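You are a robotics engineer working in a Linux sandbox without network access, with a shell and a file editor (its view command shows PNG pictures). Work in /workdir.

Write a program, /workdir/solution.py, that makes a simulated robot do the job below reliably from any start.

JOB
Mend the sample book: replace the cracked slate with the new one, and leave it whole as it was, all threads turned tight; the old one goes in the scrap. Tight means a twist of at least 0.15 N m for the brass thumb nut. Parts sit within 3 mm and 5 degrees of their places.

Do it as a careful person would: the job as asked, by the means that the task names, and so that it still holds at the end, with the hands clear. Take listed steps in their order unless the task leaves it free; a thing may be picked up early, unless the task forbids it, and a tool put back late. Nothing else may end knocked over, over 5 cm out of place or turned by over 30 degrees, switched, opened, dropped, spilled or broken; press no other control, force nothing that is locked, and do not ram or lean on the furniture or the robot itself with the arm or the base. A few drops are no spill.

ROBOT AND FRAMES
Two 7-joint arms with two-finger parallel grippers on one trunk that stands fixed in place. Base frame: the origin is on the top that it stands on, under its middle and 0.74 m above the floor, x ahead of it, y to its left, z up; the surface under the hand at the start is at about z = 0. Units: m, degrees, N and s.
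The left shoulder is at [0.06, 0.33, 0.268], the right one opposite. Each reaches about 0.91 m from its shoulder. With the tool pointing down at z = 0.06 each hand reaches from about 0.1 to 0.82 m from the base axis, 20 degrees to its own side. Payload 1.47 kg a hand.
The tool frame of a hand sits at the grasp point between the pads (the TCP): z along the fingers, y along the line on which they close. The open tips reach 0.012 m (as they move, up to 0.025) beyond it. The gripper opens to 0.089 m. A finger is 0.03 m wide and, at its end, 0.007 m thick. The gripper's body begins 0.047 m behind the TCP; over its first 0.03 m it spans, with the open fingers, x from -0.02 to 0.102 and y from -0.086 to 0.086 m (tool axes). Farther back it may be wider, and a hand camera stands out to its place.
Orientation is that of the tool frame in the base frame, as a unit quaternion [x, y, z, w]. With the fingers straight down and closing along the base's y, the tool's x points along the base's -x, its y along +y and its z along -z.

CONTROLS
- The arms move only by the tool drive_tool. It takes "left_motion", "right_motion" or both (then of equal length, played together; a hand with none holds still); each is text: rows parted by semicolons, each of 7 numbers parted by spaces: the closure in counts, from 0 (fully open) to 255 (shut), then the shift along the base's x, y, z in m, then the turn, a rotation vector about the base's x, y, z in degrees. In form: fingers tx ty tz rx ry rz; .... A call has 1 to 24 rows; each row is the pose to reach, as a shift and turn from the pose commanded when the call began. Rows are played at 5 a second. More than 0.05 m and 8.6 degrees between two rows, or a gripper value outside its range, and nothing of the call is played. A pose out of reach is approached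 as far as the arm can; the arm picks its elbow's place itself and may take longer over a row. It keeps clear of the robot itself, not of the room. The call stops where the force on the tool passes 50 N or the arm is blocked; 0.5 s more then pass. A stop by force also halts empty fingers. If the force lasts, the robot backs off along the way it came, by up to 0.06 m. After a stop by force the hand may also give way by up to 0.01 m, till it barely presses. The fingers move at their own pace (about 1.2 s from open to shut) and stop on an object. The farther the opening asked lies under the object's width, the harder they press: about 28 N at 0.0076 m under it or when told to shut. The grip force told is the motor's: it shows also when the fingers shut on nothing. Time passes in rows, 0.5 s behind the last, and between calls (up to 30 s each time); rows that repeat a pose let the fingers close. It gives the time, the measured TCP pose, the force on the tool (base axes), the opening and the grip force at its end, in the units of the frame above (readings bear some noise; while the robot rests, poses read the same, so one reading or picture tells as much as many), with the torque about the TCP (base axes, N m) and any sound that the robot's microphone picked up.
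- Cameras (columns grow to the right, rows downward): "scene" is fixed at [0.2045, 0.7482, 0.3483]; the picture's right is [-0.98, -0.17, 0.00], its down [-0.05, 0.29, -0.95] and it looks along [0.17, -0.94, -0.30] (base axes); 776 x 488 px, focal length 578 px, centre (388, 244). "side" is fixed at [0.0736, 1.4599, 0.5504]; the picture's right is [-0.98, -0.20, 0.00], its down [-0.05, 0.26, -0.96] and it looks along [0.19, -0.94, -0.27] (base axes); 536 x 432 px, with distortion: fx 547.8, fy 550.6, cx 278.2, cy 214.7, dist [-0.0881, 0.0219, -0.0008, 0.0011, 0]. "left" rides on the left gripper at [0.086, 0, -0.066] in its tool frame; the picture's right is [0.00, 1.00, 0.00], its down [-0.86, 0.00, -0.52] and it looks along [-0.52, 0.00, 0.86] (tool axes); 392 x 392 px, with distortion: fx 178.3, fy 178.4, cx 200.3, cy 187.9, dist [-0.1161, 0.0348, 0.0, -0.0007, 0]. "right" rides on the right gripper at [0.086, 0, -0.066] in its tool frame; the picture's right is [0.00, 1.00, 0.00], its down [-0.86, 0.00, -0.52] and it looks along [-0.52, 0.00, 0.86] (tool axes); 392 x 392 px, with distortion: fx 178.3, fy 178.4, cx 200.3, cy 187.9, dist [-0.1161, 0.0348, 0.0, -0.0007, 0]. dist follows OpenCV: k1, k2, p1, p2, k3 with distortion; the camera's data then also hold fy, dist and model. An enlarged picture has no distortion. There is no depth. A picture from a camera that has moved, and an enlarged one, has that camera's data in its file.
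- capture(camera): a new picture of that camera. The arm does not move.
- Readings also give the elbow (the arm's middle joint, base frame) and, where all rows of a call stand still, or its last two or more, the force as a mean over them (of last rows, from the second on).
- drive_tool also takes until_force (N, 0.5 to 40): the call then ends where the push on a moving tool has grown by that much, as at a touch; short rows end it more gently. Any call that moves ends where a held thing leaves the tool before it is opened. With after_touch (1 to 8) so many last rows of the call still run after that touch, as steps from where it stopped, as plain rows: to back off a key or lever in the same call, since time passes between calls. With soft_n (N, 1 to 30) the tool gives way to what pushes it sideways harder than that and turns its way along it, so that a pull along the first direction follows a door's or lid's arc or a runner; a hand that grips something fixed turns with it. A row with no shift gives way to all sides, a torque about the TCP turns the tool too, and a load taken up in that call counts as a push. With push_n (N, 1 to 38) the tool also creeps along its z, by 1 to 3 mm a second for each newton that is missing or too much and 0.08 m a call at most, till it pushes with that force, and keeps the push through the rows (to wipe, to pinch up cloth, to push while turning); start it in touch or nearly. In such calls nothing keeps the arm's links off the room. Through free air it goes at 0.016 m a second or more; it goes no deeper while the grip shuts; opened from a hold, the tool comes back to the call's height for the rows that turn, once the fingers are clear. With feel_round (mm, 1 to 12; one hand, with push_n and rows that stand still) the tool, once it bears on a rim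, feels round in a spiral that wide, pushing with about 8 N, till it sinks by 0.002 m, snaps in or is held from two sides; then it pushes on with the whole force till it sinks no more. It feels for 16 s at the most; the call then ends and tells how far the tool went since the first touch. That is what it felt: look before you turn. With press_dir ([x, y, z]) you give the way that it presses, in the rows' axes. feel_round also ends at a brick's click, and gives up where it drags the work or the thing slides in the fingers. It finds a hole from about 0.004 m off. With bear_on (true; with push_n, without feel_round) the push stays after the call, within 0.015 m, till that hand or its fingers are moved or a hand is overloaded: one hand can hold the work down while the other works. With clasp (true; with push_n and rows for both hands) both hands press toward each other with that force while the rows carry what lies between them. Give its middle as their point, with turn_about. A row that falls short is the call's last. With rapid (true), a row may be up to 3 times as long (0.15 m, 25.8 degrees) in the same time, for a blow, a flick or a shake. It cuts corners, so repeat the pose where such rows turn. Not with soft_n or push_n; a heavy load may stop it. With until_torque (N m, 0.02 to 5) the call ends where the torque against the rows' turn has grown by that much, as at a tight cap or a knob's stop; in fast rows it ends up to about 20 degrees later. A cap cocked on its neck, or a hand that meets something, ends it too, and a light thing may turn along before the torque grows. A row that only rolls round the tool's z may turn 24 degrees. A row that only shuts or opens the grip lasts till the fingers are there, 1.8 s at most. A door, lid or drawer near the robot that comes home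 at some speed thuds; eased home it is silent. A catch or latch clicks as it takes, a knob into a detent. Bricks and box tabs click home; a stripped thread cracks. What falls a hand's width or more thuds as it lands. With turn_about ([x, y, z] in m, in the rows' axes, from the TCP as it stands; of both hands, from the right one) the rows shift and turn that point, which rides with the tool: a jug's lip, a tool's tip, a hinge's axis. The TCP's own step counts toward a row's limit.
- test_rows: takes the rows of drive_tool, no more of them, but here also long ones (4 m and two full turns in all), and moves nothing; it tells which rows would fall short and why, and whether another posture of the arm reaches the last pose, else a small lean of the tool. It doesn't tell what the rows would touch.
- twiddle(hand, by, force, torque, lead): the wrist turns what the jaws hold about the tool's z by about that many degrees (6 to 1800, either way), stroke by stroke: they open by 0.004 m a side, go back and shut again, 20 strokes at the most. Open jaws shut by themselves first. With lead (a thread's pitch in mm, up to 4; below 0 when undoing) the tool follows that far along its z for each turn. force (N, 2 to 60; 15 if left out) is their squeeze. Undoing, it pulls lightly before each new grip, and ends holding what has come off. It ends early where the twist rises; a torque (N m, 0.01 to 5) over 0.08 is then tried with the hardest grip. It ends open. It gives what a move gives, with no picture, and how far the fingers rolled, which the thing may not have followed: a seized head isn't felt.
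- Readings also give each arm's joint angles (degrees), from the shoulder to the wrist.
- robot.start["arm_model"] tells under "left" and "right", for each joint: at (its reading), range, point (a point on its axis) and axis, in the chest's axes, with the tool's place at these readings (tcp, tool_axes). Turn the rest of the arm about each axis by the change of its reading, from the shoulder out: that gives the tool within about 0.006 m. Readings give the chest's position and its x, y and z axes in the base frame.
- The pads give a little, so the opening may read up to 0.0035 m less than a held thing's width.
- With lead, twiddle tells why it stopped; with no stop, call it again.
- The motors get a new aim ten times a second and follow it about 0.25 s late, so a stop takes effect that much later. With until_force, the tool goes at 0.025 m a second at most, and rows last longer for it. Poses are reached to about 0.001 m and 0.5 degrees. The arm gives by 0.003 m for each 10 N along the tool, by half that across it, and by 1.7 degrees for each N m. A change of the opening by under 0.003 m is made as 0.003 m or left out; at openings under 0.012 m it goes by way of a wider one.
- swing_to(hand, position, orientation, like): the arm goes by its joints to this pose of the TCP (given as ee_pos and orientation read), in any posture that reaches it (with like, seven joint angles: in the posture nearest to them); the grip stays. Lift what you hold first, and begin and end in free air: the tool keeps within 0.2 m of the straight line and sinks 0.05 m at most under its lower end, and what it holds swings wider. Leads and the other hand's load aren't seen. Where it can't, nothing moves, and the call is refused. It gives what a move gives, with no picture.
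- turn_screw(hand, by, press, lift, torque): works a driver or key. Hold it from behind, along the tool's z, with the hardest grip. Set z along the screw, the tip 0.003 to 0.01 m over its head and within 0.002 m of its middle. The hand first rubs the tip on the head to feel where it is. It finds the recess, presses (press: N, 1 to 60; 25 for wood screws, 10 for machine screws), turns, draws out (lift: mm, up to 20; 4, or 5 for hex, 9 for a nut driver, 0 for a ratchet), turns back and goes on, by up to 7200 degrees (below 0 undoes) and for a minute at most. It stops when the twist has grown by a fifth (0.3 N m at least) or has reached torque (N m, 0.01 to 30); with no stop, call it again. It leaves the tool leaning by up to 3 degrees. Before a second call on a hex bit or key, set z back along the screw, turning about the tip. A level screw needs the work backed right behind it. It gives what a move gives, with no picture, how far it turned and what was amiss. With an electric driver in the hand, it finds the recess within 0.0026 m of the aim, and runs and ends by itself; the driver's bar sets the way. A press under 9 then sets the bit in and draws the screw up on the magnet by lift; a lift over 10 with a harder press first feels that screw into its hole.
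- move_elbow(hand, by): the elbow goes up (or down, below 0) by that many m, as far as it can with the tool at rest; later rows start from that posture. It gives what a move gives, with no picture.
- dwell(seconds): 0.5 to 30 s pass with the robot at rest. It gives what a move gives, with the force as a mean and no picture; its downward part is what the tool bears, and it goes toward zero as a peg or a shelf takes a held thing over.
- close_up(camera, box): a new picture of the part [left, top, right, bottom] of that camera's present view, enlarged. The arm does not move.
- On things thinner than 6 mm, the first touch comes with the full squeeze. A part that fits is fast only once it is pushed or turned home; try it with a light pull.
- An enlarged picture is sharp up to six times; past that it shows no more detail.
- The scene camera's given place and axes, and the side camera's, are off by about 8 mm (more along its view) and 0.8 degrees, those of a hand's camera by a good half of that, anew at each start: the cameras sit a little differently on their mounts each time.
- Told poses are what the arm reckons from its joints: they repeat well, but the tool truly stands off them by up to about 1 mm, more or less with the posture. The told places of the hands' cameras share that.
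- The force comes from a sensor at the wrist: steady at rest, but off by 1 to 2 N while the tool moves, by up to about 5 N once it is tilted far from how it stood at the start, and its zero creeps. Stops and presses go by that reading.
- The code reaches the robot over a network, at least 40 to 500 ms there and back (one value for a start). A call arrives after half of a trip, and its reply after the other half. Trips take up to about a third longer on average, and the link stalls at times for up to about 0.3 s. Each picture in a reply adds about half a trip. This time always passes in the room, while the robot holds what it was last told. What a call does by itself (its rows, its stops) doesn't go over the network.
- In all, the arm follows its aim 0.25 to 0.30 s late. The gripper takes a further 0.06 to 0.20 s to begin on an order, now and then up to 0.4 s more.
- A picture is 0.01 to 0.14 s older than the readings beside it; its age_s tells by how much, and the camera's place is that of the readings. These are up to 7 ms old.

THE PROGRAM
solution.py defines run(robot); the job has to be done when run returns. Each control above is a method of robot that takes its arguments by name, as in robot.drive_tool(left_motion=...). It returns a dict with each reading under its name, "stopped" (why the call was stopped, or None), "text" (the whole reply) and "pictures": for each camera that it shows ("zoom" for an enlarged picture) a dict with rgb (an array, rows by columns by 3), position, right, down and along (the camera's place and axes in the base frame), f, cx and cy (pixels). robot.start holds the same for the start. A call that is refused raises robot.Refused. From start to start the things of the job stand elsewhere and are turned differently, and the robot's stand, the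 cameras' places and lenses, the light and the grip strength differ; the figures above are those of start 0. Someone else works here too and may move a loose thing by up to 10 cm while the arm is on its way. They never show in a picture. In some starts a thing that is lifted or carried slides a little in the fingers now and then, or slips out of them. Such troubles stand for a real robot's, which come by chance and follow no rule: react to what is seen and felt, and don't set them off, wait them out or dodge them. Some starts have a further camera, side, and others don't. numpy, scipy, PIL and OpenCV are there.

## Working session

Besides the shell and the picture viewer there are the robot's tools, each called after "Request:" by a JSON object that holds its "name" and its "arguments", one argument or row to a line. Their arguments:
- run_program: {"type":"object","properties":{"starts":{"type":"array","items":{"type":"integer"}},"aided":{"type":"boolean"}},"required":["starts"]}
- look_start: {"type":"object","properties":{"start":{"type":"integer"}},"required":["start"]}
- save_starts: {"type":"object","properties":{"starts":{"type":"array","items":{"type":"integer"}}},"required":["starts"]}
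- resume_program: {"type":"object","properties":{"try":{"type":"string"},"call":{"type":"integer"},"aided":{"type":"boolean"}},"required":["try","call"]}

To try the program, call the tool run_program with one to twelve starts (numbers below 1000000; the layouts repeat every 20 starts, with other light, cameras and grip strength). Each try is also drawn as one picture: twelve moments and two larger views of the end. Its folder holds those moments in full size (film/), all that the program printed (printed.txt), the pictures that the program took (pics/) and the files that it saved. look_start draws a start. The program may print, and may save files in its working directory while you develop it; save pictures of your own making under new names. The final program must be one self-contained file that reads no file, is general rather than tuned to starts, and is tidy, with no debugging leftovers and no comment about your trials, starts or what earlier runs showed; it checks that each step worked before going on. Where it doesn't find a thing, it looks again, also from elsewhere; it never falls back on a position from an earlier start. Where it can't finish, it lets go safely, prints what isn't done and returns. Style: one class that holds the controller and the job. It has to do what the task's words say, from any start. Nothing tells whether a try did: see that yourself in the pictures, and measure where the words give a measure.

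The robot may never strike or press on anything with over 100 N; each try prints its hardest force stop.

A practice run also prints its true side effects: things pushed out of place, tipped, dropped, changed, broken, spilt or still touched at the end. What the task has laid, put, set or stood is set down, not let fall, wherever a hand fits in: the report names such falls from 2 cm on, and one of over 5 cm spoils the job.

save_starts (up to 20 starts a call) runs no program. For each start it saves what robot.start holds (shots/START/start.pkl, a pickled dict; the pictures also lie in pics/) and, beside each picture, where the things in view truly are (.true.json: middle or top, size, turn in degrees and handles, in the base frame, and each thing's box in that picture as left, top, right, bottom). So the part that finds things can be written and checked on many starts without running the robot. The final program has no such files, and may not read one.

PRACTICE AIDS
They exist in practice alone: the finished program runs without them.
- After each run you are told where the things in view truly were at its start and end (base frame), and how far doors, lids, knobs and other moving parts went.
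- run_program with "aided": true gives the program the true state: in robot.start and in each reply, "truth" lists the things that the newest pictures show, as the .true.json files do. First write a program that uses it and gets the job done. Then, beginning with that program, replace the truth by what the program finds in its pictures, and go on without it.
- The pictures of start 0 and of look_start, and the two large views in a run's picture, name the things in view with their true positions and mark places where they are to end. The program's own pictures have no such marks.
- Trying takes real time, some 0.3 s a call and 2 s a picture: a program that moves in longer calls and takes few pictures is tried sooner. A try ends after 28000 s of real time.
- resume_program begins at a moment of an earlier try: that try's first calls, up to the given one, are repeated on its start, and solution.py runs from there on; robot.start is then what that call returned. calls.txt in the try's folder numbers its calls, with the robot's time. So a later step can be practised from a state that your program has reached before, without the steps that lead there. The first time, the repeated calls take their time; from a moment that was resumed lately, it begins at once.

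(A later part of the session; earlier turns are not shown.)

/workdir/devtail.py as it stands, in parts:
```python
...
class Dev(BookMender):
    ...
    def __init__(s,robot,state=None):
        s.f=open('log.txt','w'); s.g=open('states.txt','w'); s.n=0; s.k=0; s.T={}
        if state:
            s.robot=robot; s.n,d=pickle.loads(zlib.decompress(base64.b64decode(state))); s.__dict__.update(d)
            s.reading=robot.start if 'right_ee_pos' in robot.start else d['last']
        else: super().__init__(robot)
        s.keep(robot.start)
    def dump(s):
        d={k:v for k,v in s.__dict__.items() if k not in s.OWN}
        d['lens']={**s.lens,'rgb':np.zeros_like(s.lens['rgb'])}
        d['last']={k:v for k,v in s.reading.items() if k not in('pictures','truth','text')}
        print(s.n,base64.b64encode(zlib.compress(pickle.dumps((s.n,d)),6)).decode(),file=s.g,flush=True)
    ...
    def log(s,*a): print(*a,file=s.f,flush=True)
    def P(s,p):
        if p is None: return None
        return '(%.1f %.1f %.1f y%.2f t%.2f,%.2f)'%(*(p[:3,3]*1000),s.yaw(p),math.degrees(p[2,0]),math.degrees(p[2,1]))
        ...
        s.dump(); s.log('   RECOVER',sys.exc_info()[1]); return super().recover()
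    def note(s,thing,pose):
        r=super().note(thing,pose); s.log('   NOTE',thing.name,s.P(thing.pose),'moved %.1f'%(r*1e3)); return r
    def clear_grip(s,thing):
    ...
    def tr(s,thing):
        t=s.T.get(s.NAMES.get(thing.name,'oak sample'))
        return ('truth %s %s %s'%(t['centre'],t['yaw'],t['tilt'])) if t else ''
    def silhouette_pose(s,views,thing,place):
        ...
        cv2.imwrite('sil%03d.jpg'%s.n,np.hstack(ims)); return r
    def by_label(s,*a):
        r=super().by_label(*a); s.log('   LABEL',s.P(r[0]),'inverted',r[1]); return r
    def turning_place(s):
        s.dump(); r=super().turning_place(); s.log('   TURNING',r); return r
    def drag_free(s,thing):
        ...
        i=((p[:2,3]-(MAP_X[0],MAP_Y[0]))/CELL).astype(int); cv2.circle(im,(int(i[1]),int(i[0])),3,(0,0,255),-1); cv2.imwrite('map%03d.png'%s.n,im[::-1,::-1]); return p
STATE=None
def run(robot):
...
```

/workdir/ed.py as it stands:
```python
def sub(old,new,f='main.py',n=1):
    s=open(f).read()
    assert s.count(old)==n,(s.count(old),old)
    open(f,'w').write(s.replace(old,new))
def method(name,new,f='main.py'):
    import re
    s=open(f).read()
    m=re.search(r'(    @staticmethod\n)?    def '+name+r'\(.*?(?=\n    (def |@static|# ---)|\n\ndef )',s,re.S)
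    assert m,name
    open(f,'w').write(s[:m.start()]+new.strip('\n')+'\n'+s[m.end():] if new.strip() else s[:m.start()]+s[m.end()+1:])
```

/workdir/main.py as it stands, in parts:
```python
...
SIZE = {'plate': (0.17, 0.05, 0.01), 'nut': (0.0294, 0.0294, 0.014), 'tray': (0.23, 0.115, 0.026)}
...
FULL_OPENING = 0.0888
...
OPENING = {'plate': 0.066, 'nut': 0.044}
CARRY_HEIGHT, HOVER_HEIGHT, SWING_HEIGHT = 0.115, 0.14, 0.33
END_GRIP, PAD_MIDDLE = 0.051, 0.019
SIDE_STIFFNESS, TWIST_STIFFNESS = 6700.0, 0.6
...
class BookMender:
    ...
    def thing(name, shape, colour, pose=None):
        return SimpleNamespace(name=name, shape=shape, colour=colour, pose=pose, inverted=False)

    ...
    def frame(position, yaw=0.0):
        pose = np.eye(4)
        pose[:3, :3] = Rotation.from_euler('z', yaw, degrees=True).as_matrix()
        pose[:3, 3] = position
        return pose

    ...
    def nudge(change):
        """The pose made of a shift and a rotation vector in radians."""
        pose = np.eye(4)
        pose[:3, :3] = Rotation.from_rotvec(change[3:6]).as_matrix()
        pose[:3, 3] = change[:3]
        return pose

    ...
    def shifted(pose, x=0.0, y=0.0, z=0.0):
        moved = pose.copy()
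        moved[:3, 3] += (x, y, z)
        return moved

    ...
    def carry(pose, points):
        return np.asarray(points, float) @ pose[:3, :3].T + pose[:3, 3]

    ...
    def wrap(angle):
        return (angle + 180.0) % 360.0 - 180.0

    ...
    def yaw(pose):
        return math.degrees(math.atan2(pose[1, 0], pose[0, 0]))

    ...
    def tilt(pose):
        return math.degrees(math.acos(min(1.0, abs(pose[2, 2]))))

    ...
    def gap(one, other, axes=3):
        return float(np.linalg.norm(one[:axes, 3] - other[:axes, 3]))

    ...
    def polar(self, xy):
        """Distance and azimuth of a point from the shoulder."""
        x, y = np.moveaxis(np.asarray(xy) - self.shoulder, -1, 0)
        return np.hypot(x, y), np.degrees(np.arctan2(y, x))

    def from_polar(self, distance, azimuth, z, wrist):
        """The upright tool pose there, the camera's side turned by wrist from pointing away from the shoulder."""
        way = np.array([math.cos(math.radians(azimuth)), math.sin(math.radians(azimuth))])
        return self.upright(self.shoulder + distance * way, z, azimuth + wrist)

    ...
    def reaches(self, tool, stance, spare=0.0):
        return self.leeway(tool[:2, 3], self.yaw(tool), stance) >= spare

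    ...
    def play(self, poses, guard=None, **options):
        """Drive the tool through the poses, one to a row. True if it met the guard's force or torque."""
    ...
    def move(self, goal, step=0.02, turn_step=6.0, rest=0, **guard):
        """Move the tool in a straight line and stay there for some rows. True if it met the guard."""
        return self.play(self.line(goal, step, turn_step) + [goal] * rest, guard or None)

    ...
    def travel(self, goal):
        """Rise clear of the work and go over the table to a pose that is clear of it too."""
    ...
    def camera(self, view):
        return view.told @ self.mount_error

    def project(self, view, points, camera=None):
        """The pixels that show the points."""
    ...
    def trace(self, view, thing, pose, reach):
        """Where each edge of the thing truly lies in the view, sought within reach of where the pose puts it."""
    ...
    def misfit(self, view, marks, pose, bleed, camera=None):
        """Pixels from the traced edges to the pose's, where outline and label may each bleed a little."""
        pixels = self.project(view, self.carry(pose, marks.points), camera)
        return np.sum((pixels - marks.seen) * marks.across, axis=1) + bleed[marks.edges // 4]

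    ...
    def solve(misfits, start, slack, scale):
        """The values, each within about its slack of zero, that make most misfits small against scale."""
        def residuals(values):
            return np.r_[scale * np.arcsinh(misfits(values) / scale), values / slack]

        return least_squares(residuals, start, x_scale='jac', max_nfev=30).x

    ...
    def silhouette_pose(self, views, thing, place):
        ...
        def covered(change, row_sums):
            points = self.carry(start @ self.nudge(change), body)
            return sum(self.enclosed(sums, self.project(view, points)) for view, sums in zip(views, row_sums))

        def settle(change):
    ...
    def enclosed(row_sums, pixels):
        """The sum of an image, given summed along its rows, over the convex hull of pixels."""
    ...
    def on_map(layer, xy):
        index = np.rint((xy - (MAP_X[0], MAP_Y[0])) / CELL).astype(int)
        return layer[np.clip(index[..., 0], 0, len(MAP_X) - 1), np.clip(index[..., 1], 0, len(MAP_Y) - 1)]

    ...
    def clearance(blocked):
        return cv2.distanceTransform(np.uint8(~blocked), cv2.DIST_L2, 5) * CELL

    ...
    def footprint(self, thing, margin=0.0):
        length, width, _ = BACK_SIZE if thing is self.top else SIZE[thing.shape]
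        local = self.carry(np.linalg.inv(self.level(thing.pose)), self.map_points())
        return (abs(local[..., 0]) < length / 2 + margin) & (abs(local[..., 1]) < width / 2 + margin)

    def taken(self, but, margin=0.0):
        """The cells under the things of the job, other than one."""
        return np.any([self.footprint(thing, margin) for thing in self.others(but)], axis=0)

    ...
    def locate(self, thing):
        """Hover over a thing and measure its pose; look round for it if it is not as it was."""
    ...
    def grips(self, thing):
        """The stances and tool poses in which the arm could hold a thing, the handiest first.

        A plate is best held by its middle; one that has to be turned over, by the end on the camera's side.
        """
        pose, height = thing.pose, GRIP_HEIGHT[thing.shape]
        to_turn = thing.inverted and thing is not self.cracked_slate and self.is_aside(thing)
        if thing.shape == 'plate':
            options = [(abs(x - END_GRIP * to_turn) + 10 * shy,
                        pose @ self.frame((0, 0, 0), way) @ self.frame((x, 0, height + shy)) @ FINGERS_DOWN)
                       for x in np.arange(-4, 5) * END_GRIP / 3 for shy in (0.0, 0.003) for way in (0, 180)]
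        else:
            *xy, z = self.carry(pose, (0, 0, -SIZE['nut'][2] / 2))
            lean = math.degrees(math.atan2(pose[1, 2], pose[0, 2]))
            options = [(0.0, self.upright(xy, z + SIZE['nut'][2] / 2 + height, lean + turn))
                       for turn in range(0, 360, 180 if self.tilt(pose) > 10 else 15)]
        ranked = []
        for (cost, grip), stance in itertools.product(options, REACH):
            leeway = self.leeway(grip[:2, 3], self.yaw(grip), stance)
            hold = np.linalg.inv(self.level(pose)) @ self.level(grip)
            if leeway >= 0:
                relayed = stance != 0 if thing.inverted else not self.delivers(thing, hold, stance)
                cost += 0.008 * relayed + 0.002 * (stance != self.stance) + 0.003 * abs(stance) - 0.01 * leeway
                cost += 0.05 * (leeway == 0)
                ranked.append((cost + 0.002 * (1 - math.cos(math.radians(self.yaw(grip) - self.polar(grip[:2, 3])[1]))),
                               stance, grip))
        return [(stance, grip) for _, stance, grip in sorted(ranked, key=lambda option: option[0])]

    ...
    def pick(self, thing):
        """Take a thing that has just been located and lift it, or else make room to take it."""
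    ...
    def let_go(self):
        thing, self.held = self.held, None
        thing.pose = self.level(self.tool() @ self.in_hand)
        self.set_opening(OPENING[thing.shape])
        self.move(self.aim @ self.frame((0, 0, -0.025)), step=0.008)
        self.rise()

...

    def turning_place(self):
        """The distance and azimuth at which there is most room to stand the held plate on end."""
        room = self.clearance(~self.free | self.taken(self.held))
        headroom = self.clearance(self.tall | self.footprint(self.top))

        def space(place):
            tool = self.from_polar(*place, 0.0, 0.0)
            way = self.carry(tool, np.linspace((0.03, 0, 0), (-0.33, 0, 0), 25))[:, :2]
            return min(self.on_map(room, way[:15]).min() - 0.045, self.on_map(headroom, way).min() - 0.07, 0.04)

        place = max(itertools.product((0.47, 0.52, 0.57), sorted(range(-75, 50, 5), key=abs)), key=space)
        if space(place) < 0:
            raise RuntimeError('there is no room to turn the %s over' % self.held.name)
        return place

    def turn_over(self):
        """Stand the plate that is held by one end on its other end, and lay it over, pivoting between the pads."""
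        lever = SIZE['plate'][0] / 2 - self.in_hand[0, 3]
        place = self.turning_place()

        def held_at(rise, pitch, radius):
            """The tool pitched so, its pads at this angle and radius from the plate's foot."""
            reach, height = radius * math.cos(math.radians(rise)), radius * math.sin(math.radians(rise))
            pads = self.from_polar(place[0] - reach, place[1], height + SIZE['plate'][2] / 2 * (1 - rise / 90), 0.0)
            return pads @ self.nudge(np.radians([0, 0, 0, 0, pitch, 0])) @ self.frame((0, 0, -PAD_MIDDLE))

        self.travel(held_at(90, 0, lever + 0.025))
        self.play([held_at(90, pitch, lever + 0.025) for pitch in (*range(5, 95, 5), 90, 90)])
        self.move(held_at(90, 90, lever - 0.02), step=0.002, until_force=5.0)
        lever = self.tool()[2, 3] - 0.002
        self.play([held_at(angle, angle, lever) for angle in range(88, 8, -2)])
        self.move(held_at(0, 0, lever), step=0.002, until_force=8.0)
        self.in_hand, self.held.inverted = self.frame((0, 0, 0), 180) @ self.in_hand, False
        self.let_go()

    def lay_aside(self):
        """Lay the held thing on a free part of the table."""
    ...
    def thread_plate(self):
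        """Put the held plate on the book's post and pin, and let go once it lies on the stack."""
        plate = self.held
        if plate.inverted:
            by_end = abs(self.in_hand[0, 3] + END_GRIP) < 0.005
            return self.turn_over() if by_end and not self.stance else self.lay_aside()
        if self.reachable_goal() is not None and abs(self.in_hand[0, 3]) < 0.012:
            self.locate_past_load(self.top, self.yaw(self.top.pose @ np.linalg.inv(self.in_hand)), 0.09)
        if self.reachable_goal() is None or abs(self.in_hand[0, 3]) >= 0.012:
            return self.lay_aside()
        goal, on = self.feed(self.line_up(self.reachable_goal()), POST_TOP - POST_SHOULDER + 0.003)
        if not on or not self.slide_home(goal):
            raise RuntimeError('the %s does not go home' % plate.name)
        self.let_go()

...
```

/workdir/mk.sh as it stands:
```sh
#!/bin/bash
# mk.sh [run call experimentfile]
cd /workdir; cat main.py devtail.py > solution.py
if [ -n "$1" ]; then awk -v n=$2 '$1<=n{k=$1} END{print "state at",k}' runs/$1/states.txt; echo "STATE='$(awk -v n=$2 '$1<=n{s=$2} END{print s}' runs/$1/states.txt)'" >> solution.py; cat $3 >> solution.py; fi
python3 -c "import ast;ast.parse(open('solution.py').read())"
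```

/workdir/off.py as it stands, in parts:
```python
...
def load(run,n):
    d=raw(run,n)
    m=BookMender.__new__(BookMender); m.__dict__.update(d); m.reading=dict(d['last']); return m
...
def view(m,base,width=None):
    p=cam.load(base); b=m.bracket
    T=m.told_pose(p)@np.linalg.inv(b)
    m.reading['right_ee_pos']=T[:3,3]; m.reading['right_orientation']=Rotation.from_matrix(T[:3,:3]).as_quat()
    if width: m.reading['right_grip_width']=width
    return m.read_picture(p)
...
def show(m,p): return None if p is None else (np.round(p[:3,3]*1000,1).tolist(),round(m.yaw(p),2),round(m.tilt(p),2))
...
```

Request:
{"name": "resume_program", "arguments": {
  "try": "024_start11",
  "call": 179,
  "aided": true
}}

```text
start 11: the program ran to its end; ended at 430 s after 30 calls; force stops 0; side effects: book slate is still touched; picture: runs/028_start11/film.png
truly, at the start (base frame, m): sample book back middle [0.267, -0.083, 0.039], turned -49.0 degrees; cork sample middle [0.267, -0.083, 0.021], turned -49.0 degrees; brick sample middle [0.267, -0.083, 0.031], turned -49.0 degrees; new slate middle [0.359, -0.281, 0.005], turned -163.0 degrees; oak sample middle [0.267, -0.083, 0.051], turned -49.0 degrees; sample book cover middle [0.267, -0.083, 0.061], turned -49.0 degrees; brass thumb nut middle [0.227, -0.038, 0.073], turned -49.0 degrees; cracked slate middle [0.267, -0.083, 0.041], turned -49.0 degrees; scrap top [0.441, 0.083, 0.004], turned -89.0 degrees; scrap tray middle [0.441, 0.083, 0.013], turned -89.0 degrees; sample book leaflet middle [0.621, 0.015, 0.133], turned -89.0 degrees
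truly, at the end (base frame, m): sample book back middle [0.267, -0.084, 0.039], turned -49.0 degrees; cork sample middle [0.267, -0.084, 0.021], turned -49.0 degrees; brick sample middle [0.267, -0.084, 0.031], turned -49.0 degrees; new slate middle [0.352, -0.535, 0.084], turned 145.0 degrees; oak sample middle [0.52, -0.312, 0.005], turned -80.0 degrees; sample book cover middle [0.269, 0.141, 0.005], turned -50.0 degrees; brass thumb nut middle [0.172, 0.079, 0.007], turned 175.0 degrees; cracked slate middle [0.444, 0.085, 0.009], turned -89.0 degrees; scrap top [0.441, 0.083, 0.004], turned -89.0 degrees; tape measure middle [0.68, -0.65, 0.033], turned -115.0 degrees
0.24 every row is in reach
0.28 every row is in reach
0.32 every row is in reach
0.36 every row is in reach
calls 205 time 428.9
```

```bash
cd /workdir && grep -v "fit" runs/028_start11/log.txt | sed -E 's/, /,/g; s/experiment<run //' | cut -c1-150 | sed -n '12,32p'; ls runs/028_start11/film
```

```text
190 396s travel<experiment (305.9 -502.3 189.2 y-35.02 t0.00,0.00) F [0.7,0.3,-2.5] M [0.05,0.21,0.01] w50.0 q [17,-46,-46,150,-34,69,30] 
191 402s (304.2 -501.2 174.9 y-35.86 t-55.37,0.26) F [1.1,0.7,-2.7] M [0.03,0.13,0.17] w50.0 q [6,48,-52,96,12,127,-28] 
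192 405s (304.2 -500.8 150.6 y-35.92 t-55.32,0.30) F [1.0,0.7,-3.0] M [0.02,0.12,0.21] w50.0 q [6,51,-50,97,13,124,-27] 
193 407s (304.1 -501.0 146.9 y-35.92 t-55.32,0.30) F [1.0,0.7,-2.8] M [0.0,0.09,0.16] w50.0 q [6,52,-51,96,14,124,-28] 
194 409s (304.1 -501.1 146.6 y-35.59 t-55.33,0.23) F [0.8,0.7,-1.0] M [0.01,0.07,0.18] w50.0 q [6,52,-51,97,14,124,-28] 
195 411s (304.0 -501.2 146.6 y-35.33 t-55.33,0.14) F [0.4,0.9,2.9] M [0.04,0.04,0.19] w50.0 q [6,52,-51,97,14,124,-28] 
196 413s (305.5 -502.1 146.6 y-35.40 t-55.49,0.16) F [-1.1,1.6,3.2] M [0.19,0.25,0.21] w50.0 q [6,52,-51,96,14,125,-28] 
197 415s (308.2 -503.7 146.6 y-35.53 t-55.37,0.19) F [0.4,1.5,-0.1] M [0.11,0.13,0.21] w50.0 q [5,52,-51,95,14,125,-28] 
198 417s (310.6 -505.7 146.5 y-35.53 t-55.37,0.19) F [0.5,1.0,-0.5] M [0.05,0.13,0.2] w50.0 q [5,53,-50,94,14,125,-28] 
199 419s (314.2 -508.1 146.9 y-35.59 t-55.33,0.23) F [1.1,0.7,-2.8] M [0.02,0.11,0.17] w50.0 q [4,53,-50,93,14,126,-28] 
200 421s (320.5 -512.6 148.1 y-35.67 t-55.33,0.21) F [1.1,0.8,-2.8] M [0.0,0.11,0.2] w50.0 q [3,54,-50,90,14,127,-28] 
201 423s (326.4 -516.4 148.5 y-35.67 t-55.35,0.26) F [1.2,0.8,-2.7] M [-0.01,0.08,0.2] w50.0 q [2,55,-49,88,15,128,-28] 
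202 425s (333.9 -522.2 148.5 y-35.67 t-55.35,0.26) F [1.2,0.8,-2.8] M [0.01,0.12,0.2] w50.0 q [0,56,-49,85,15,129,-28] 
203 427s (345.3 -529.7 148.4 y-35.67 t-55.35,0.26) F [1.2,0.7,-2.6] M [0.0,0.09,0.19] w50.0 q [-2,58,-48,80,15,131,-28] 
204 429s (355.4 -536.2 147.1 y-35.67 t-55.35,0.26) F [1.2,0.7,-2.7] M [-0.02,0.08,0.19] w50.0 q [-4,60,-47,76,16,133,-27] 
205 PIC experiment<run
00_371s.png
01_371s.png
02_391s.png
03_391s.png
04_391s.png
05_391s.png
06_413s.png
07_413s.png
08_413s.png
09_413s.png
10_430s.png
11_430s.png
```

```bash
cd /workdir && python3 -c "
import cv2
im=cv2.imread('runs/028_start11/film.png'); cv2.imwrite('v/a.png',im[600:,:640])"
```

```text
(no output)
```

View /workdir/v/a.png

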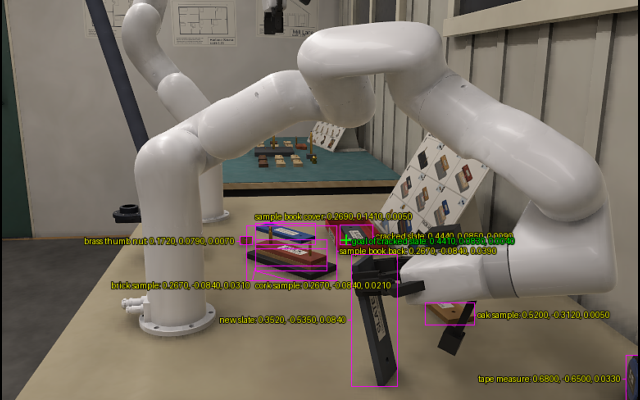

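```bash
cd /workdir && cat > e.py <<'E'
from ed import *
sub("END_GRIP, PAD_MIDDLE = 0.051, 0.019","END_GRIP, PAD_MIDDLE = 0.06, 0.019")
sub("abs(x - END_GRIP * to_turn)","abs(x + END_GRIP * to_turn)")
sub("np.arange(-4, 5) * END_GRIP / 3","np.linspace(-END_GRIP, END_GRIP, 9)")
sub("by the end on the camera's side.","by the end far from the camera.")
sub("abs(self.in_hand[0, 3] + END_GRIP) < 0.005","abs(self.in_hand[0, 3] - END_GRIP) < 0.005")
method('turning_place','''
    def turning_place(self):
        """The upright tool pose on the table with most room to stand a plate on end and lay the arm out beyond."""
        room = self.clearance(~self.free | self.taken(self.held))
        headroom = self.clearance(self.tall | self.footprint(self.top))

        def space(place):
            way = self.carry(place, np.linspace((0, 0, 0), (0.36, 0, 0), 25))[:, :2]
            return min(self.on_map(room, way[:15]).min() - 0.04, self.on_map(headroom, way).min() - 0.06, 0.04)

        places = [self.from_polar(distance, azimuth, 0.0, wrist) for wrist in (0, -20, 20, -40, 40)
                  for distance in (0.24, 0.28, 0.32) for azimuth in range(-70, 50, 5)]
        place = max(places, key=space)
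        if space(place) < 0:
            raise RuntimeError('there is no room to turn the %s over' % self.held.name)
        return place
''')
method('turn_over','''
    def turn_over(self):
        """Stand the plate that is held by one end on its other end, and lay it over, pivoting between the pads."""
        length, _, depth = SIZE['plate']
        foot, lever = self.turning_place(), length / 2 + self.in_hand[0, 3]

        def held_at(lean, pitch, radius):
            """The tool pitched so, with its pads this far from the plate's foot and leaning so far beyond it."""
            across, up = math.sin(math.radians(lean)), math.cos(math.radians(lean))
            pads = foot @ self.frame((radius * across, 0, -radius * up - depth / 2 * across))
            return pads @ self.nudge(np.radians([0, 0, 0, 0, -pitch, 0])) @ self.frame((0, 0, -PAD_MIDDLE))

        self.travel(held_at(5, 0, lever + 0.02))
        self.play([held_at(5, pitch, lever + 0.02) for pitch in (*range(5, 100, 5), 95, 95)])
        self.move(held_at(5, 95, lever - 0.01), step=0.002, until_force=4.0)
        lever = self.carry(self.aim, (0, 0, PAD_MIDDLE))[2] - 0.001
        self.play([held_at(5 + 80 * share, 95 * (1 - share ** 1.5), lever) for share in np.linspace(0, 1, 48)])
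        self.move(held_at(90, 0, lever), step=0.002, until_force=8.0)
        self.in_hand, self.held.inverted = self.frame((0, 0, 0), 180) @ self.in_hand, False
        self.let_go()
''')
sub("s.log('   TURNING',r)","s.log('   TURNING',s.P(r))",f='devtail.py')
E
python3 e.py; cat > t1.py <<'E'
from off import *
import os
for r in sorted(os.listdir('runs')):
    if r[:3] in('022','024'):
        for l in open(f'runs/{r}/states.txt'):
            n=int(l.split()[0]); m=load(r,n)
            if m.held is not None and m.held.name=='new slate': break
        else: continue
        try:
            p=m.turning_place(); print(r,np.round(m.polar(p[:2,3]),2),round(m.wrap(m.yaw(p)-m.polar(p[:2,3])[1])),end=' | ')
        except RuntimeError as e: print(r,e)
E
python3 t1.py
cat > x1.py <<'E'
def experiment(d):
    for t in d.things: t.inverted=False
    oak=[t for t in d.things if t.name=='sample'][0]
    for s in(d.new_slate,oak):
      d.locate(s)
      for k in range(2):
        s.inverted=True
        d.pick(s)
        d.log('INHAND',d.P(d.in_hand))
        d.turn_over()
        d.locate(s); print('inverted',s.inverted,d.P(s.pose),d.tr(s))
E
./mk.sh 024_start11 179 x1.py
```

```text
022_start0 [  0.24 -40.  ] 0 | 022_start1 [  0.24 -25.  ] 0 | 022_start10 [  0.24 -70.  ] 0 | 022_start12 [0.24 0.  ] -40 | 022_start14 [  0.24 -35.  ] 0 | 022_start15 [  0.24 -30.  ] 0 | 022_start2 [  0.24 -30.  ] -20 | 022_start3 [  0.24 -70.  ] 0 | 022_start4 [  0.28 -50.  ] 0 | 022_start6 [  0.24 -70.  ] 0 | 024_start11 [  0.24 -35.  ] 0 | 024_start13 [ 0.32 -5.  ] -40 | 024_start16 [  0.24 -40.  ] 0 | 024_start17 [  0.24 -10.  ] -40 | 024_start19 [  0.24 -40.  ] 0 | 024_start5 [  0.24 -70.  ] 0 | 024_start8 [  0.28 -50.  ] 20 | 024_start9 [  0.24 -55.  ] 40 | state at 179
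```

Request:
{"name": "resume_program", "arguments": {
  "try": "024_start11",
  "call": 179,
  "aided": true
}}

```text
start 11: the program ran to its end; ended at 446 s after 30 calls; force stops 0; side effects: none; picture: runs/029_start11/film.png
truly, at the start (base frame, m): sample book back middle [0.267, -0.083, 0.039], turned -49.0 degrees; cork sample middle [0.267, -0.083, 0.021], turned -49.0 degrees; brick sample middle [0.267, -0.083, 0.031], turned -49.0 degrees; new slate middle [0.359, -0.281, 0.005], turned -163.0 degrees; oak sample middle [0.267, -0.083, 0.051], turned -49.0 degrees; sample book cover middle [0.267, -0.083, 0.061], turned -49.0 degrees; brass thumb nut middle [0.227, -0.038, 0.073], turned -49.0 degrees; cracked slate middle [0.267, -0.083, 0.041], turned -49.0 degrees; scrap top [0.441, 0.083, 0.004], turned -89.0 degrees; scrap tray middle [0.441, 0.083, 0.013], turned -89.0 degrees; sample book leaflet middle [0.621, 0.015, 0.133], turned -89.0 degrees
truly, at the end (base frame, m): sample book back middle [0.267, -0.084, 0.039], turned -49.0 degrees; cork sample middle [0.267, -0.084, 0.021], turned -49.0 degrees; brick sample middle [0.267, -0.084, 0.031], turned -49.0 degrees; new slate middle [0.328, -0.518, 0.005], turned -35.0 degrees; oak sample middle [0.52, -0.312, 0.005], turned -80.0 degrees; sample book cover middle [0.269, 0.141, 0.005], turned -50.0 degrees; brass thumb nut middle [0.172, 0.079, 0.007], turned 175.0 degrees; cracked slate middle [0.444, 0.085, 0.009], turned -89.0 degrees; scrap top [0.441, 0.083, 0.004], turned -89.0 degrees; tape measure middle [0.68, -0.65, 0.033], turned -115.0 degrees
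Traceback (most recent call last):
  File "solution.py", line 1562, in run
    try: experiment(d) if STATE else d.run()
         ~~~~~~~~~~^^^
  File "solution.py", line 1576, in experiment
    d.locate(s); print('inverted',s.inverted,d.P(s.pose),d.tr(s))
    ~~~~~~~~^^^
  File "solution.py", line 910, in locate
    self.search(thing)
    ~~~~~~~~~~~^^^^^^^
  File "solution.py", line 855, in search
    if self.examine(thing, thing.pose):
       ~~~~~~~~~~~~^^^^^^^^^^^^^^^^^^^
  File "solution.py", line 848, in examine
    self.note(thing, *((pose,) if thing is self.nut else self.by_label(views, thing, pose)))
    ~~~~~~~~~^^^^^^^^^^^^^^^^^^^^^^^^^^^^^^^^^^^^^^^^^^^^^^^^^^^^^^^^^^^^^^^^^^^^^^^^^^^^^^^
TypeError: Dev.note() takes 3 positional arguments but 4 were given
calls 209 time 445.0
```

```bash
cd /workdir && cat > e.py <<'E'
from ed import *
sub('''    def note(s,thing,pose):
        r=super().note(thing,pose); s.log('   NOTE',thing.name,s.P(thing.pose),'moved %.1f'%(r*1e3)); return r''','''    def note(s,thing,pose,*a):
        r=super().note(thing,pose,*a); s.log('   NOTE',thing.name,s.P(thing.pose),'moved %.1f'%(r*1e3),s.tr(thing)); return r
    def drop(s,where,spread,p):
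        if not CHAOS or s.held is None: return
        D=s.__dict__.setdefault('drops',{}); key=(s.held.name,where)
        rng=np.random.default_rng([CHAOS,s.n])
        if D.get(key,0)>=p: return
        D[key]=D.get(key,0)+1
        off=rng.uniform(-spread,spread,2); g=s.shifted(s.aim@s.frame((0,0,0),rng.uniform(-15,15)),*off)
        if s.reaches(g,s.stance): s.move(g)
        s.dump(); s.log('   DROP',s.held.name,where,(off*1e3).round()); print('DROP',s.held.name,where,s.n)
        s.closure=int(255*(1-OPENING[s.held.shape]/FULL_OPENING)); s.play([s.aim]*3)
    def line_up(s,seat):
        r=super().line_up(seat); s.drop('post',0.02 if s.held is s.nut else 0.045,2); return r
    def lift(s):
        book=s.gap(s.aim,s.top.pose,axes=2)<0.02; super().lift()
        if book: s.drop('lift',0.03,1)
    def attempt(s,step,tries=4): return super().attempt(step,tries*2 if CHAOS and tries>10 else tries)''',f='devtail.py')
sub("STATE=None","STATE=None; CHAOS=0",f='devtail.py')
sub("s.reading=robot.start if","[setattr(t,'inverted',getattr(t,'inverted',False)) for t in s.things]\n            s.reading=robot.start if",f='devtail.py')
E
python3 e.py; ./mk.sh 024_start11 179 x1.py
```

```text
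state at 179
```

Request:
{"name": "resume_program", "arguments": {
  "try": "024_start11",
  "call": 179,
  "aided": true
}}

```text
start 11: the program ran to its end; ended at 476 s after 39 calls; force stops 1, the hardest at 66 N; side effects: none; picture: runs/030_start11/film.png
truly, at the start (base frame, m): sample book back middle [0.267, -0.083, 0.039], turned -49.0 degrees; cork sample middle [0.267, -0.083, 0.021], turned -49.0 degrees; brick sample middle [0.267, -0.083, 0.031], turned -49.0 degrees; new slate middle [0.359, -0.281, 0.005], turned -163.0 degrees; oak sample middle [0.267, -0.083, 0.051], turned -49.0 degrees; sample book cover middle [0.267, -0.083, 0.061], turned -49.0 degrees; brass thumb nut middle [0.227, -0.038, 0.073], turned -49.0 degrees; cracked slate middle [0.267, -0.083, 0.041], turned -49.0 degrees; scrap top [0.441, 0.083, 0.004], turned -89.0 degrees; scrap tray middle [0.441, 0.083, 0.013], turned -89.0 degrees; sample book leaflet middle [0.621, 0.015, 0.133], turned -89.0 degrees
truly, at the end (base frame, m): sample book back middle [0.267, -0.084, 0.039], turned -49.0 degrees; cork sample middle [0.267, -0.084, 0.021], turned -49.0 degrees; brick sample middle [0.267, -0.084, 0.031], turned -49.0 degrees; new slate middle [0.308, -0.54, 0.005], turned -36.0 degrees; oak sample middle [0.52, -0.312, 0.005], turned -80.0 degrees; sample book cover middle [0.269, 0.141, 0.005], turned -50.0 degrees; brass thumb nut middle [0.172, 0.079, 0.007], turned 175.0 degrees; cracked slate middle [0.444, 0.085, 0.009], turned -89.0 degrees; scrap top [0.441, 0.083, 0.004], turned -89.0 degrees
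inverted True (327.7 -515.6 10.7 y-34.57 t-0.25,-10.60) truth [0.327, -0.517, 0.005] -35.0 180
Traceback (most recent call last):
  File "solution.py", line 1579, in run
    try: experiment(d) if STATE else d.run()
         ~~~~~~~~~~^^^
  File "solution.py", line 1592, in experiment
    d.turn_over()
    ~~~~~~~~~~~^^
  File "solution.py", line 1146, in turn_over
    self.play([held_at(5, pitch, lever + 0.02) for pitch in (*range(5, 100, 5), 95, 95)])
    ~~~~~~~~~^^^^^^^^^^^^^^^^^^^^^^^^^^^^^^^^^^^^^^^^^^^^^^^^^^^^^^^^^^^^^^^^^^^^^^^^^^^^
  File "solution.py", line 223, in play
    raise RuntimeError('the arm ' + reply['stopped'])
RuntimeError: the arm stopped in row 16 (right hand): the force on the tool passed its limit at 66 N (the readings are from after the stop); the commanded pose is now the measured one
calls 218 time 475.6
```

```bash
cd /workdir && grep -v "fit" runs/030_start11/log.txt | sed -E 's/, /,/g; s/experiment<run //' | cut -c1-170 | sed -n '15,60p' | grep -v PIC; python3 -c "
import cv2,glob,numpy as np
im=cv2.imread('runs/030_start11/film.png')[600:,:]; s=cv2.imread(glob.glob('runs/030_start11/sil*')[0]); s=cv2.resize(s,(1280,427)); cv2.imwrite('v/a.png',np.vstack([im,s]))"
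```

```text
190 394s rise<travel (301.2 -298.4 140.4 y17.14 t-0.03,0.23) F [0.7,0.0,-2.5] M [-0.02,0.23,0.01] w50.0 q [41,-49,-35,166,-30,62,15] 
191 397s travel<turn_over (267.8 -476.0 184.1 y-34.91 t-0.04,0.25) F [0.8,0.2,-2.6] M [0.05,0.22,0.01] w50.0 q [11,-56,-40,158,-34,74,32] 
192 402s turn_over<experiment (284.1 -487.1 163.3 y147.53 t-57.08,0.18) F [1.0,0.7,-2.8] M [0.05,0.05,0.2] w50.0 q [0,57,-42,94,6,136,-30] 
193 406s turn_over<experiment (282.8 -485.9 143.2 y146.76 t-57.07,0.14) F [1.0,0.8,-0.6] M [0.11,0.08,0.16] w50.0 q [0,60,-42,93,8,134,-30] {'stopped': "stopped in row 13
194 412s turn_over<experiment (352.2 -534.7 116.1 y-34.99 t-51.00,0.06) F [0.9,-0.1,0.0] M [-0.02,0.27,0.22] w50.0 q [1,53,-49,88,19,118,-24] 
195 418s turn_over<experiment (373.2 -549.8 37.5 y-34.91 t-0.47,0.03) F [1.1,-0.5,0.5] M [0.15,0.28,0.05] w50.0 q [37,19,-68,145,33,33,-24] 
196 420s turn_over<experiment (374.0 -549.6 25.8 y-34.80 t-0.58,0.06) F [0.4,0.6,3.1] M [0.07,0.35,0.08] w50.0 q [33,21,-63,145,37,32,-27] 
197 422s set_opening<let_go (374.0 -549.4 26.0 y-34.91 t-0.47,0.03) F [0.9,0.2,-0.5] M [-0.05,0.12,0.01] w65.7 q [33,20,-63,145,36,32,-27] 
198 424s let_go<turn_over (373.8 -550.1 48.8 y-34.91 t-0.03,-0.11) F [0.9,0.2,-0.4] M [-0.03,0.13,0.01] w65.7 q [42,16,-74,146,29,33,-22] 
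199 426s rise<let_go (373.9 -550.6 140.3 y-34.91 t0.07,-0.14) F [0.5,0.1,0.0] M [-0.02,0.08,0.01] w65.7 q [76,23,-113,141,28,52,-22] 
200 427s travel<locate (323.8 -514.9 140.6 y-34.30 t0.25,0.04) F [1.0,0.1,0.1] M [0.0,0.14,0.01] w65.7 q [90,36,-125,152,36,57,-29] 
202 431s set_opening<search (324.0 -515.0 140.5 y-34.30 t0.11,-0.03) F [1.0,0.0,0.0] M [0.03,0.15,0.0] w88.8 q [90,36,-125,152,35,57,-29] 
203 433s travel<examine (323.9 -515.5 220.6 y-34.80 t0.25,0.04) F [0.8,0.2,-0.1] M [-0.04,0.11,0.01] w88.8 q [91,43,-135,144,30,72,-28] 
205 438s travel<examine (324.1 -515.3 220.4 y-109.95 t-0.07,0.09) F [0.7,0.1,-0.1] M [-0.01,0.1,0.01] w88.8 q [76,55,-126,142,42,82,36] 
207 445s travel<examine (323.8 -515.0 220.3 y40.24 t-0.11,-0.04) F [0.8,0.4,-0.1] M [-0.06,0.12,0.0] w88.8 q [107,35,-147,144,20,67,-93] 
208 446s travel<examine (323.9 -515.0 220.3 y40.13 t-0.11,-0.04) F [0.8,0.3,-0.1] M [-0.05,0.13,0.01] w88.8 q [107,35,-147,144,20,67,-93] 
   SILHOUETTE new slate (327.2 -516.4 5.7 y-34.57 t-0.25,-10.60) 11 truth [0.327,-0.517,0.005] -35.0 180
   LABEL (327.7 -515.6 10.7 y-34.57 t-0.25,-10.60) inverted True
   NOTE new slate (327.7 -515.6 10.7 y-34.57 t-0.25,-10.60) moved 3.5 truth [0.327,-0.517,0.005] -35.0 180
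   GRIP new slate None
   DRAG new slate (327.7 -515.6 10.7 y-34.57 t-0.25,-10.60)
210 452s travel<drag_free (327.2 -515.7 139.9 y-34.55 t-0.14,-0.08) F [0.8,0.2,-0.2] M [-0.03,0.11,0.01] w88.8 q [91,34,-126,151,33,56,-27] 
211 454s set_opening<drag_free (327.1 -515.7 139.9 y-34.55 t-0.14,-0.08) F [0.7,0.2,-0.1] M [-0.03,0.11,0.01] w0.0 q [91,34,-126,151,33,56,-27] 
212 456s drag_free<drag_free (327.7 -515.8 57.7 y-34.55 t-0.11,0.03) F [0.8,0.2,-0.1] M [-0.03,0.11,0.01] w0.0 q [80,18,-110,156,32,34,-23] 
213 460s drag_free<drag_free (327.4 -515.7 34.3 y-34.44 t0.00,0.00) F [1.0,0.6,0.9] M [-0.01,0.09,0.02] w0.0 q [69,11,-99,158,25,26,-18] {'stopped': "stopped in row 14 (r
214 465s drag_free<drag_free (308.4 -537.5 34.4 y-34.55 t0.08,-0.14) F [3.1,0.2,5.9] M [0.02,0.14,-0.02] w0.0 q [66,10,-101,158,24,26,-23] 
215 467s rise<drag_free (305.8 -536.0 138.0 y-34.44 t0.11,-0.03) F [1.0,0.0,-0.1] M [-0.01,0.15,0.0] w0.0 q [87,34,-128,153,33,55,-32] 
216 469s set_opening<drag_free (305.9 -536.2 137.9 y-34.44 t-0.11,0.03) F [0.8,0.2,-0.2] M [-0.02,0.11,0.01] w66.8 q [87,34,-128,152,33,55,-32] 
INHAND (-60.2 0.4 14.4 y-0.23 t-0.08,0.24)
   TURNING (296.5 -371.6 0.0 y-30.00 t0.00,0.00)
217 472s travel<turn_over (297.3 -372.6 62.1 y-29.91 t-0.05,0.25) F [0.8,0.1,0.1] M [0.0,0.1,0.02] w66.8 q [119,48,-116,170,57,53,-19] 
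218 476s turn_over<experiment (316.7 -381.8 61.0 y-29.28 t-51.12,-0.16) F [1.4,1.5,0.7] M [-0.1,0.07,0.24] w66.8 q [26,46,-50,116,28,104,-18] {'stopped': 'stopped in row 
```

View /workdir/v/a.png

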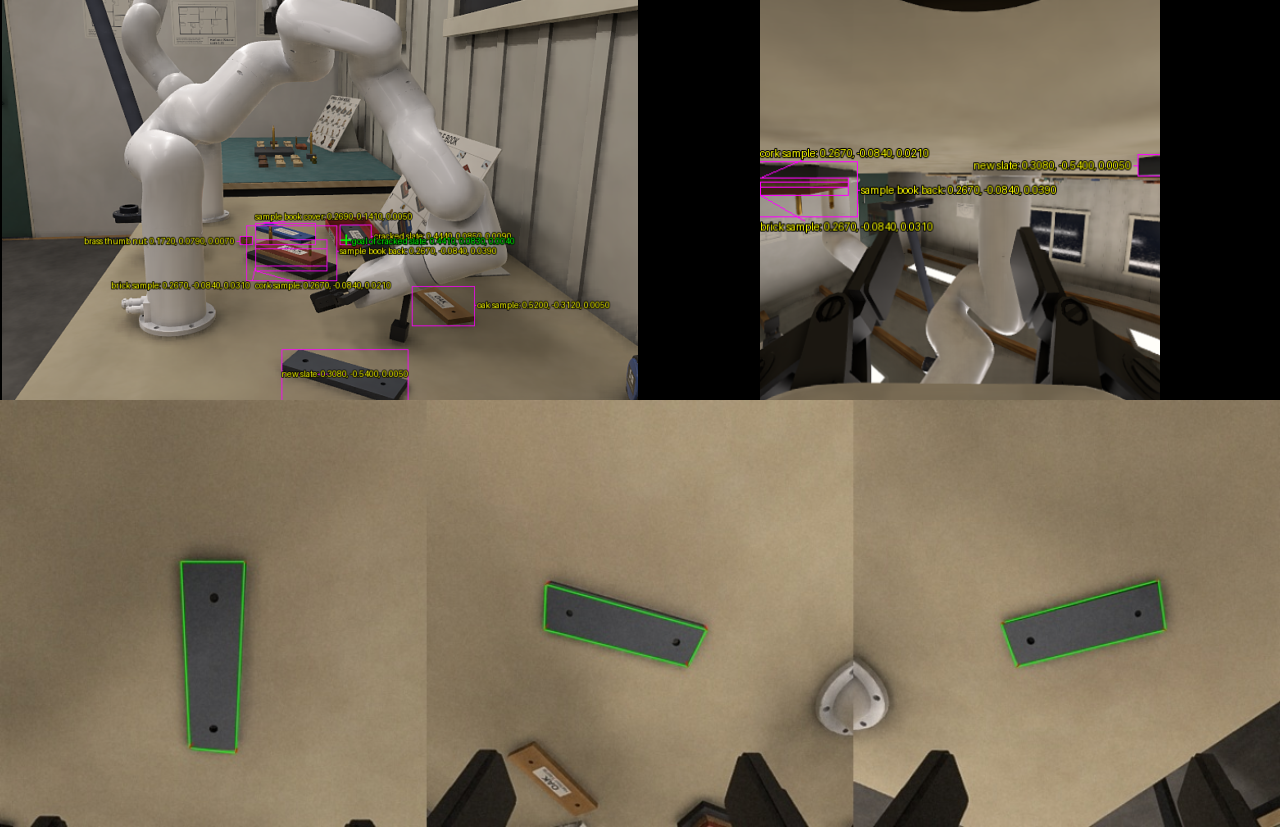

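```bash
cd /workdir && cat > e.py <<'E'
from ed import *
method('fit','''
    def align(self, views, thing, guess, height_slack, tilt_slack):
        """The pose near guess that best lays the thing's edges on the views'; each edge's points that match and show."""
        plate = thing.shape == 'plate'
        tilt_slack = math.radians(tilt_slack if plate else 0.01)
        slack = np.array([1, 1, height_slack, tilt_slack, tilt_slack, 1e-4 if thing.shape == 'nut' else 1, 0.3, 0.3])

        def misfits(trial):
            pose = guess @ self.nudge(trial)
            return np.concatenate([self.misfit(view, marks, pose, trial[6:]) for view, marks in zip(views, traces)])

        change = np.zeros(8)
        for reach in (0.005 if thing.shape == 'nut' else 0.008, 0.005, 0.003, 0.002):
            traces = [self.trace(view, thing, guess @ self.nudge(change), reach) for view in views]
            edges = np.concatenate([marks.edges for marks in traces])
            if len(edges) < 16:
                return guess, np.zeros(8), np.ones(8)
            change = self.solve(misfits, change, slack, 100 * reach)
        matched = np.bincount(edges[abs(misfits(change)) < (1.3 if plate else 2.0)], minlength=8)
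        return guess @ self.nudge(change), matched, sum(marks.visible for marks in traces)

    def fit(self, view, thing, guess, height_slack=0.004, tilt_slack=1.5):
        """The thing's pose near guess, from its edges in one view; None if they do not match."""
        pose, matched, visible = self.align([view], thing, guess, height_slack, tilt_slack)
        confirmed, share = (matched >= 4) & (matched >= 0.4 * visible), matched.sum() / visible.sum()
        if share < 0.6 or np.sum(~confirmed & (visible >= 8)) > 1:
            return None
        if thing.shape == 'plate':
            end_known = confirmed[:2].any() or (thing is self.held and (confirmed[2:6].all() or share > 0.8))
            placed = end_known and confirmed[4:6].any() and confirmed[[2, 3, 6, 7]].sum() >= 2
            return pose if placed and confirmed.sum() >= 5 else None
        return pose if confirmed.sum() >= 3 or (thing is self.held and confirmed.sum() >= 2) else None
''')
method('by_label','''
    def refine(self, views, plate, rough):
        """A plate's pose, made closer by its edges in several views, and whether it shows no label."""
        pose, matched, visible = max((self.align(views, plate, rough @ self.frame((0, 0, 0), way), 0.005, 15.0)
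                                      for way in (0, 180)), key=lambda result: result[1].sum())
        trusted = matched[:4].sum() > 0.5 * visible[:4].sum() and self.gap(pose, rough) < 0.01
        return pose if trusted else rough, matched[4:].sum() < 0.25 * visible[4:].sum()
''')
sub("self.by_label(views, thing, pose)","self.refine(views, thing, pose)")
sub('''            return sum(self.enclosed(sums, self.project(view, points)) for view, sums in zip(views, row_sums))
''','''            buried = 1e6 * max(0.0, -0.001 - points[:, 2].min())
            return buried + sum(self.enclosed(sums, self.project(view, points)) for view, sums in zip(views, row_sums))
''')
sub("def by_label(s,*a):\n        r=super().by_label(*a); s.log('   LABEL',s.P(r[0]),'inverted',r[1])","def refine(s,*a):\n        r=super().refine(*a); s.log('   REFINED',s.P(r[0]@s.frame((0,0,-.005))),round(s.tilt(r[0])),'inverted',r[1])",f='devtail.py')
E
python3 e.py; cat > t1.py <<'E'
from off import *
def test(m,vs,th,place):
    t=time.time(); p=m.silhouette_pose(vs,th,place); print(show(m,p@m.frame((0,0,-.005))),round(time.time()-t,1))
    q,inv=m.refine(vs,th,p); print('   ',show(m,q@m.frame((0,0,-.005))),inv,m.align(vs,th,q,0.005,15)[1:])
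m=load('022_start4',9999); m.held=None
test(m,[view(m,f'runs/022_start4/pics/{i}_zoom',0.0888) for i in (541,543,545)],m.new_slate,m.top.pose)
m=load('030_start11',206); m.held=None
zs=sorted(glob.glob('runs/030_start11/pics/*_zoom.png'))
test(m,[view(m,z[:-4],0.0888) for z in zs[-3:]],m.new_slate,m.new_slate.pose)
E
python3 t1.py; grep "new slate" runs/022_start4/log.txt | grep -o "truth.*" | uniq -c | tail -4
```

```text
([122.0, -174.6, 16.3], 79.45, 24.11) 1.2
    ([123.4, -174.4, 13.4], 79.72, 15.41) True (array([ 17,  51, 155,   0,   0,   0,   0,   0]), array([ 17,  51, 171,   0,  36,  36, 105, 105]))
([327.0, -516.6, 6.5], -34.67, 5.35) 1.3
    ([327.1, -516.6, 4.2], -34.78, 1.34) True (array([ 51,  51, 114, 114,   0,   0,   0,   0]), array([ 51,  51, 114, 114,  36,  36, 105, 105]))
      5 truth [0.192, -0.19, 0.096] -92.0 0
      5 truth [0.339, -0.261, 0.096] -100.0 0
      1 truth [0.339, -0.261, 0.005] -99.0 0
    164 truth [0.124, -0.174, 0.014] -101.0 166
```

```bash
cd /workdir && ./mk.sh && echo "CHAOS=1" >> solution.py && cp main.py main_v4.py
```

```text
(no output)
```

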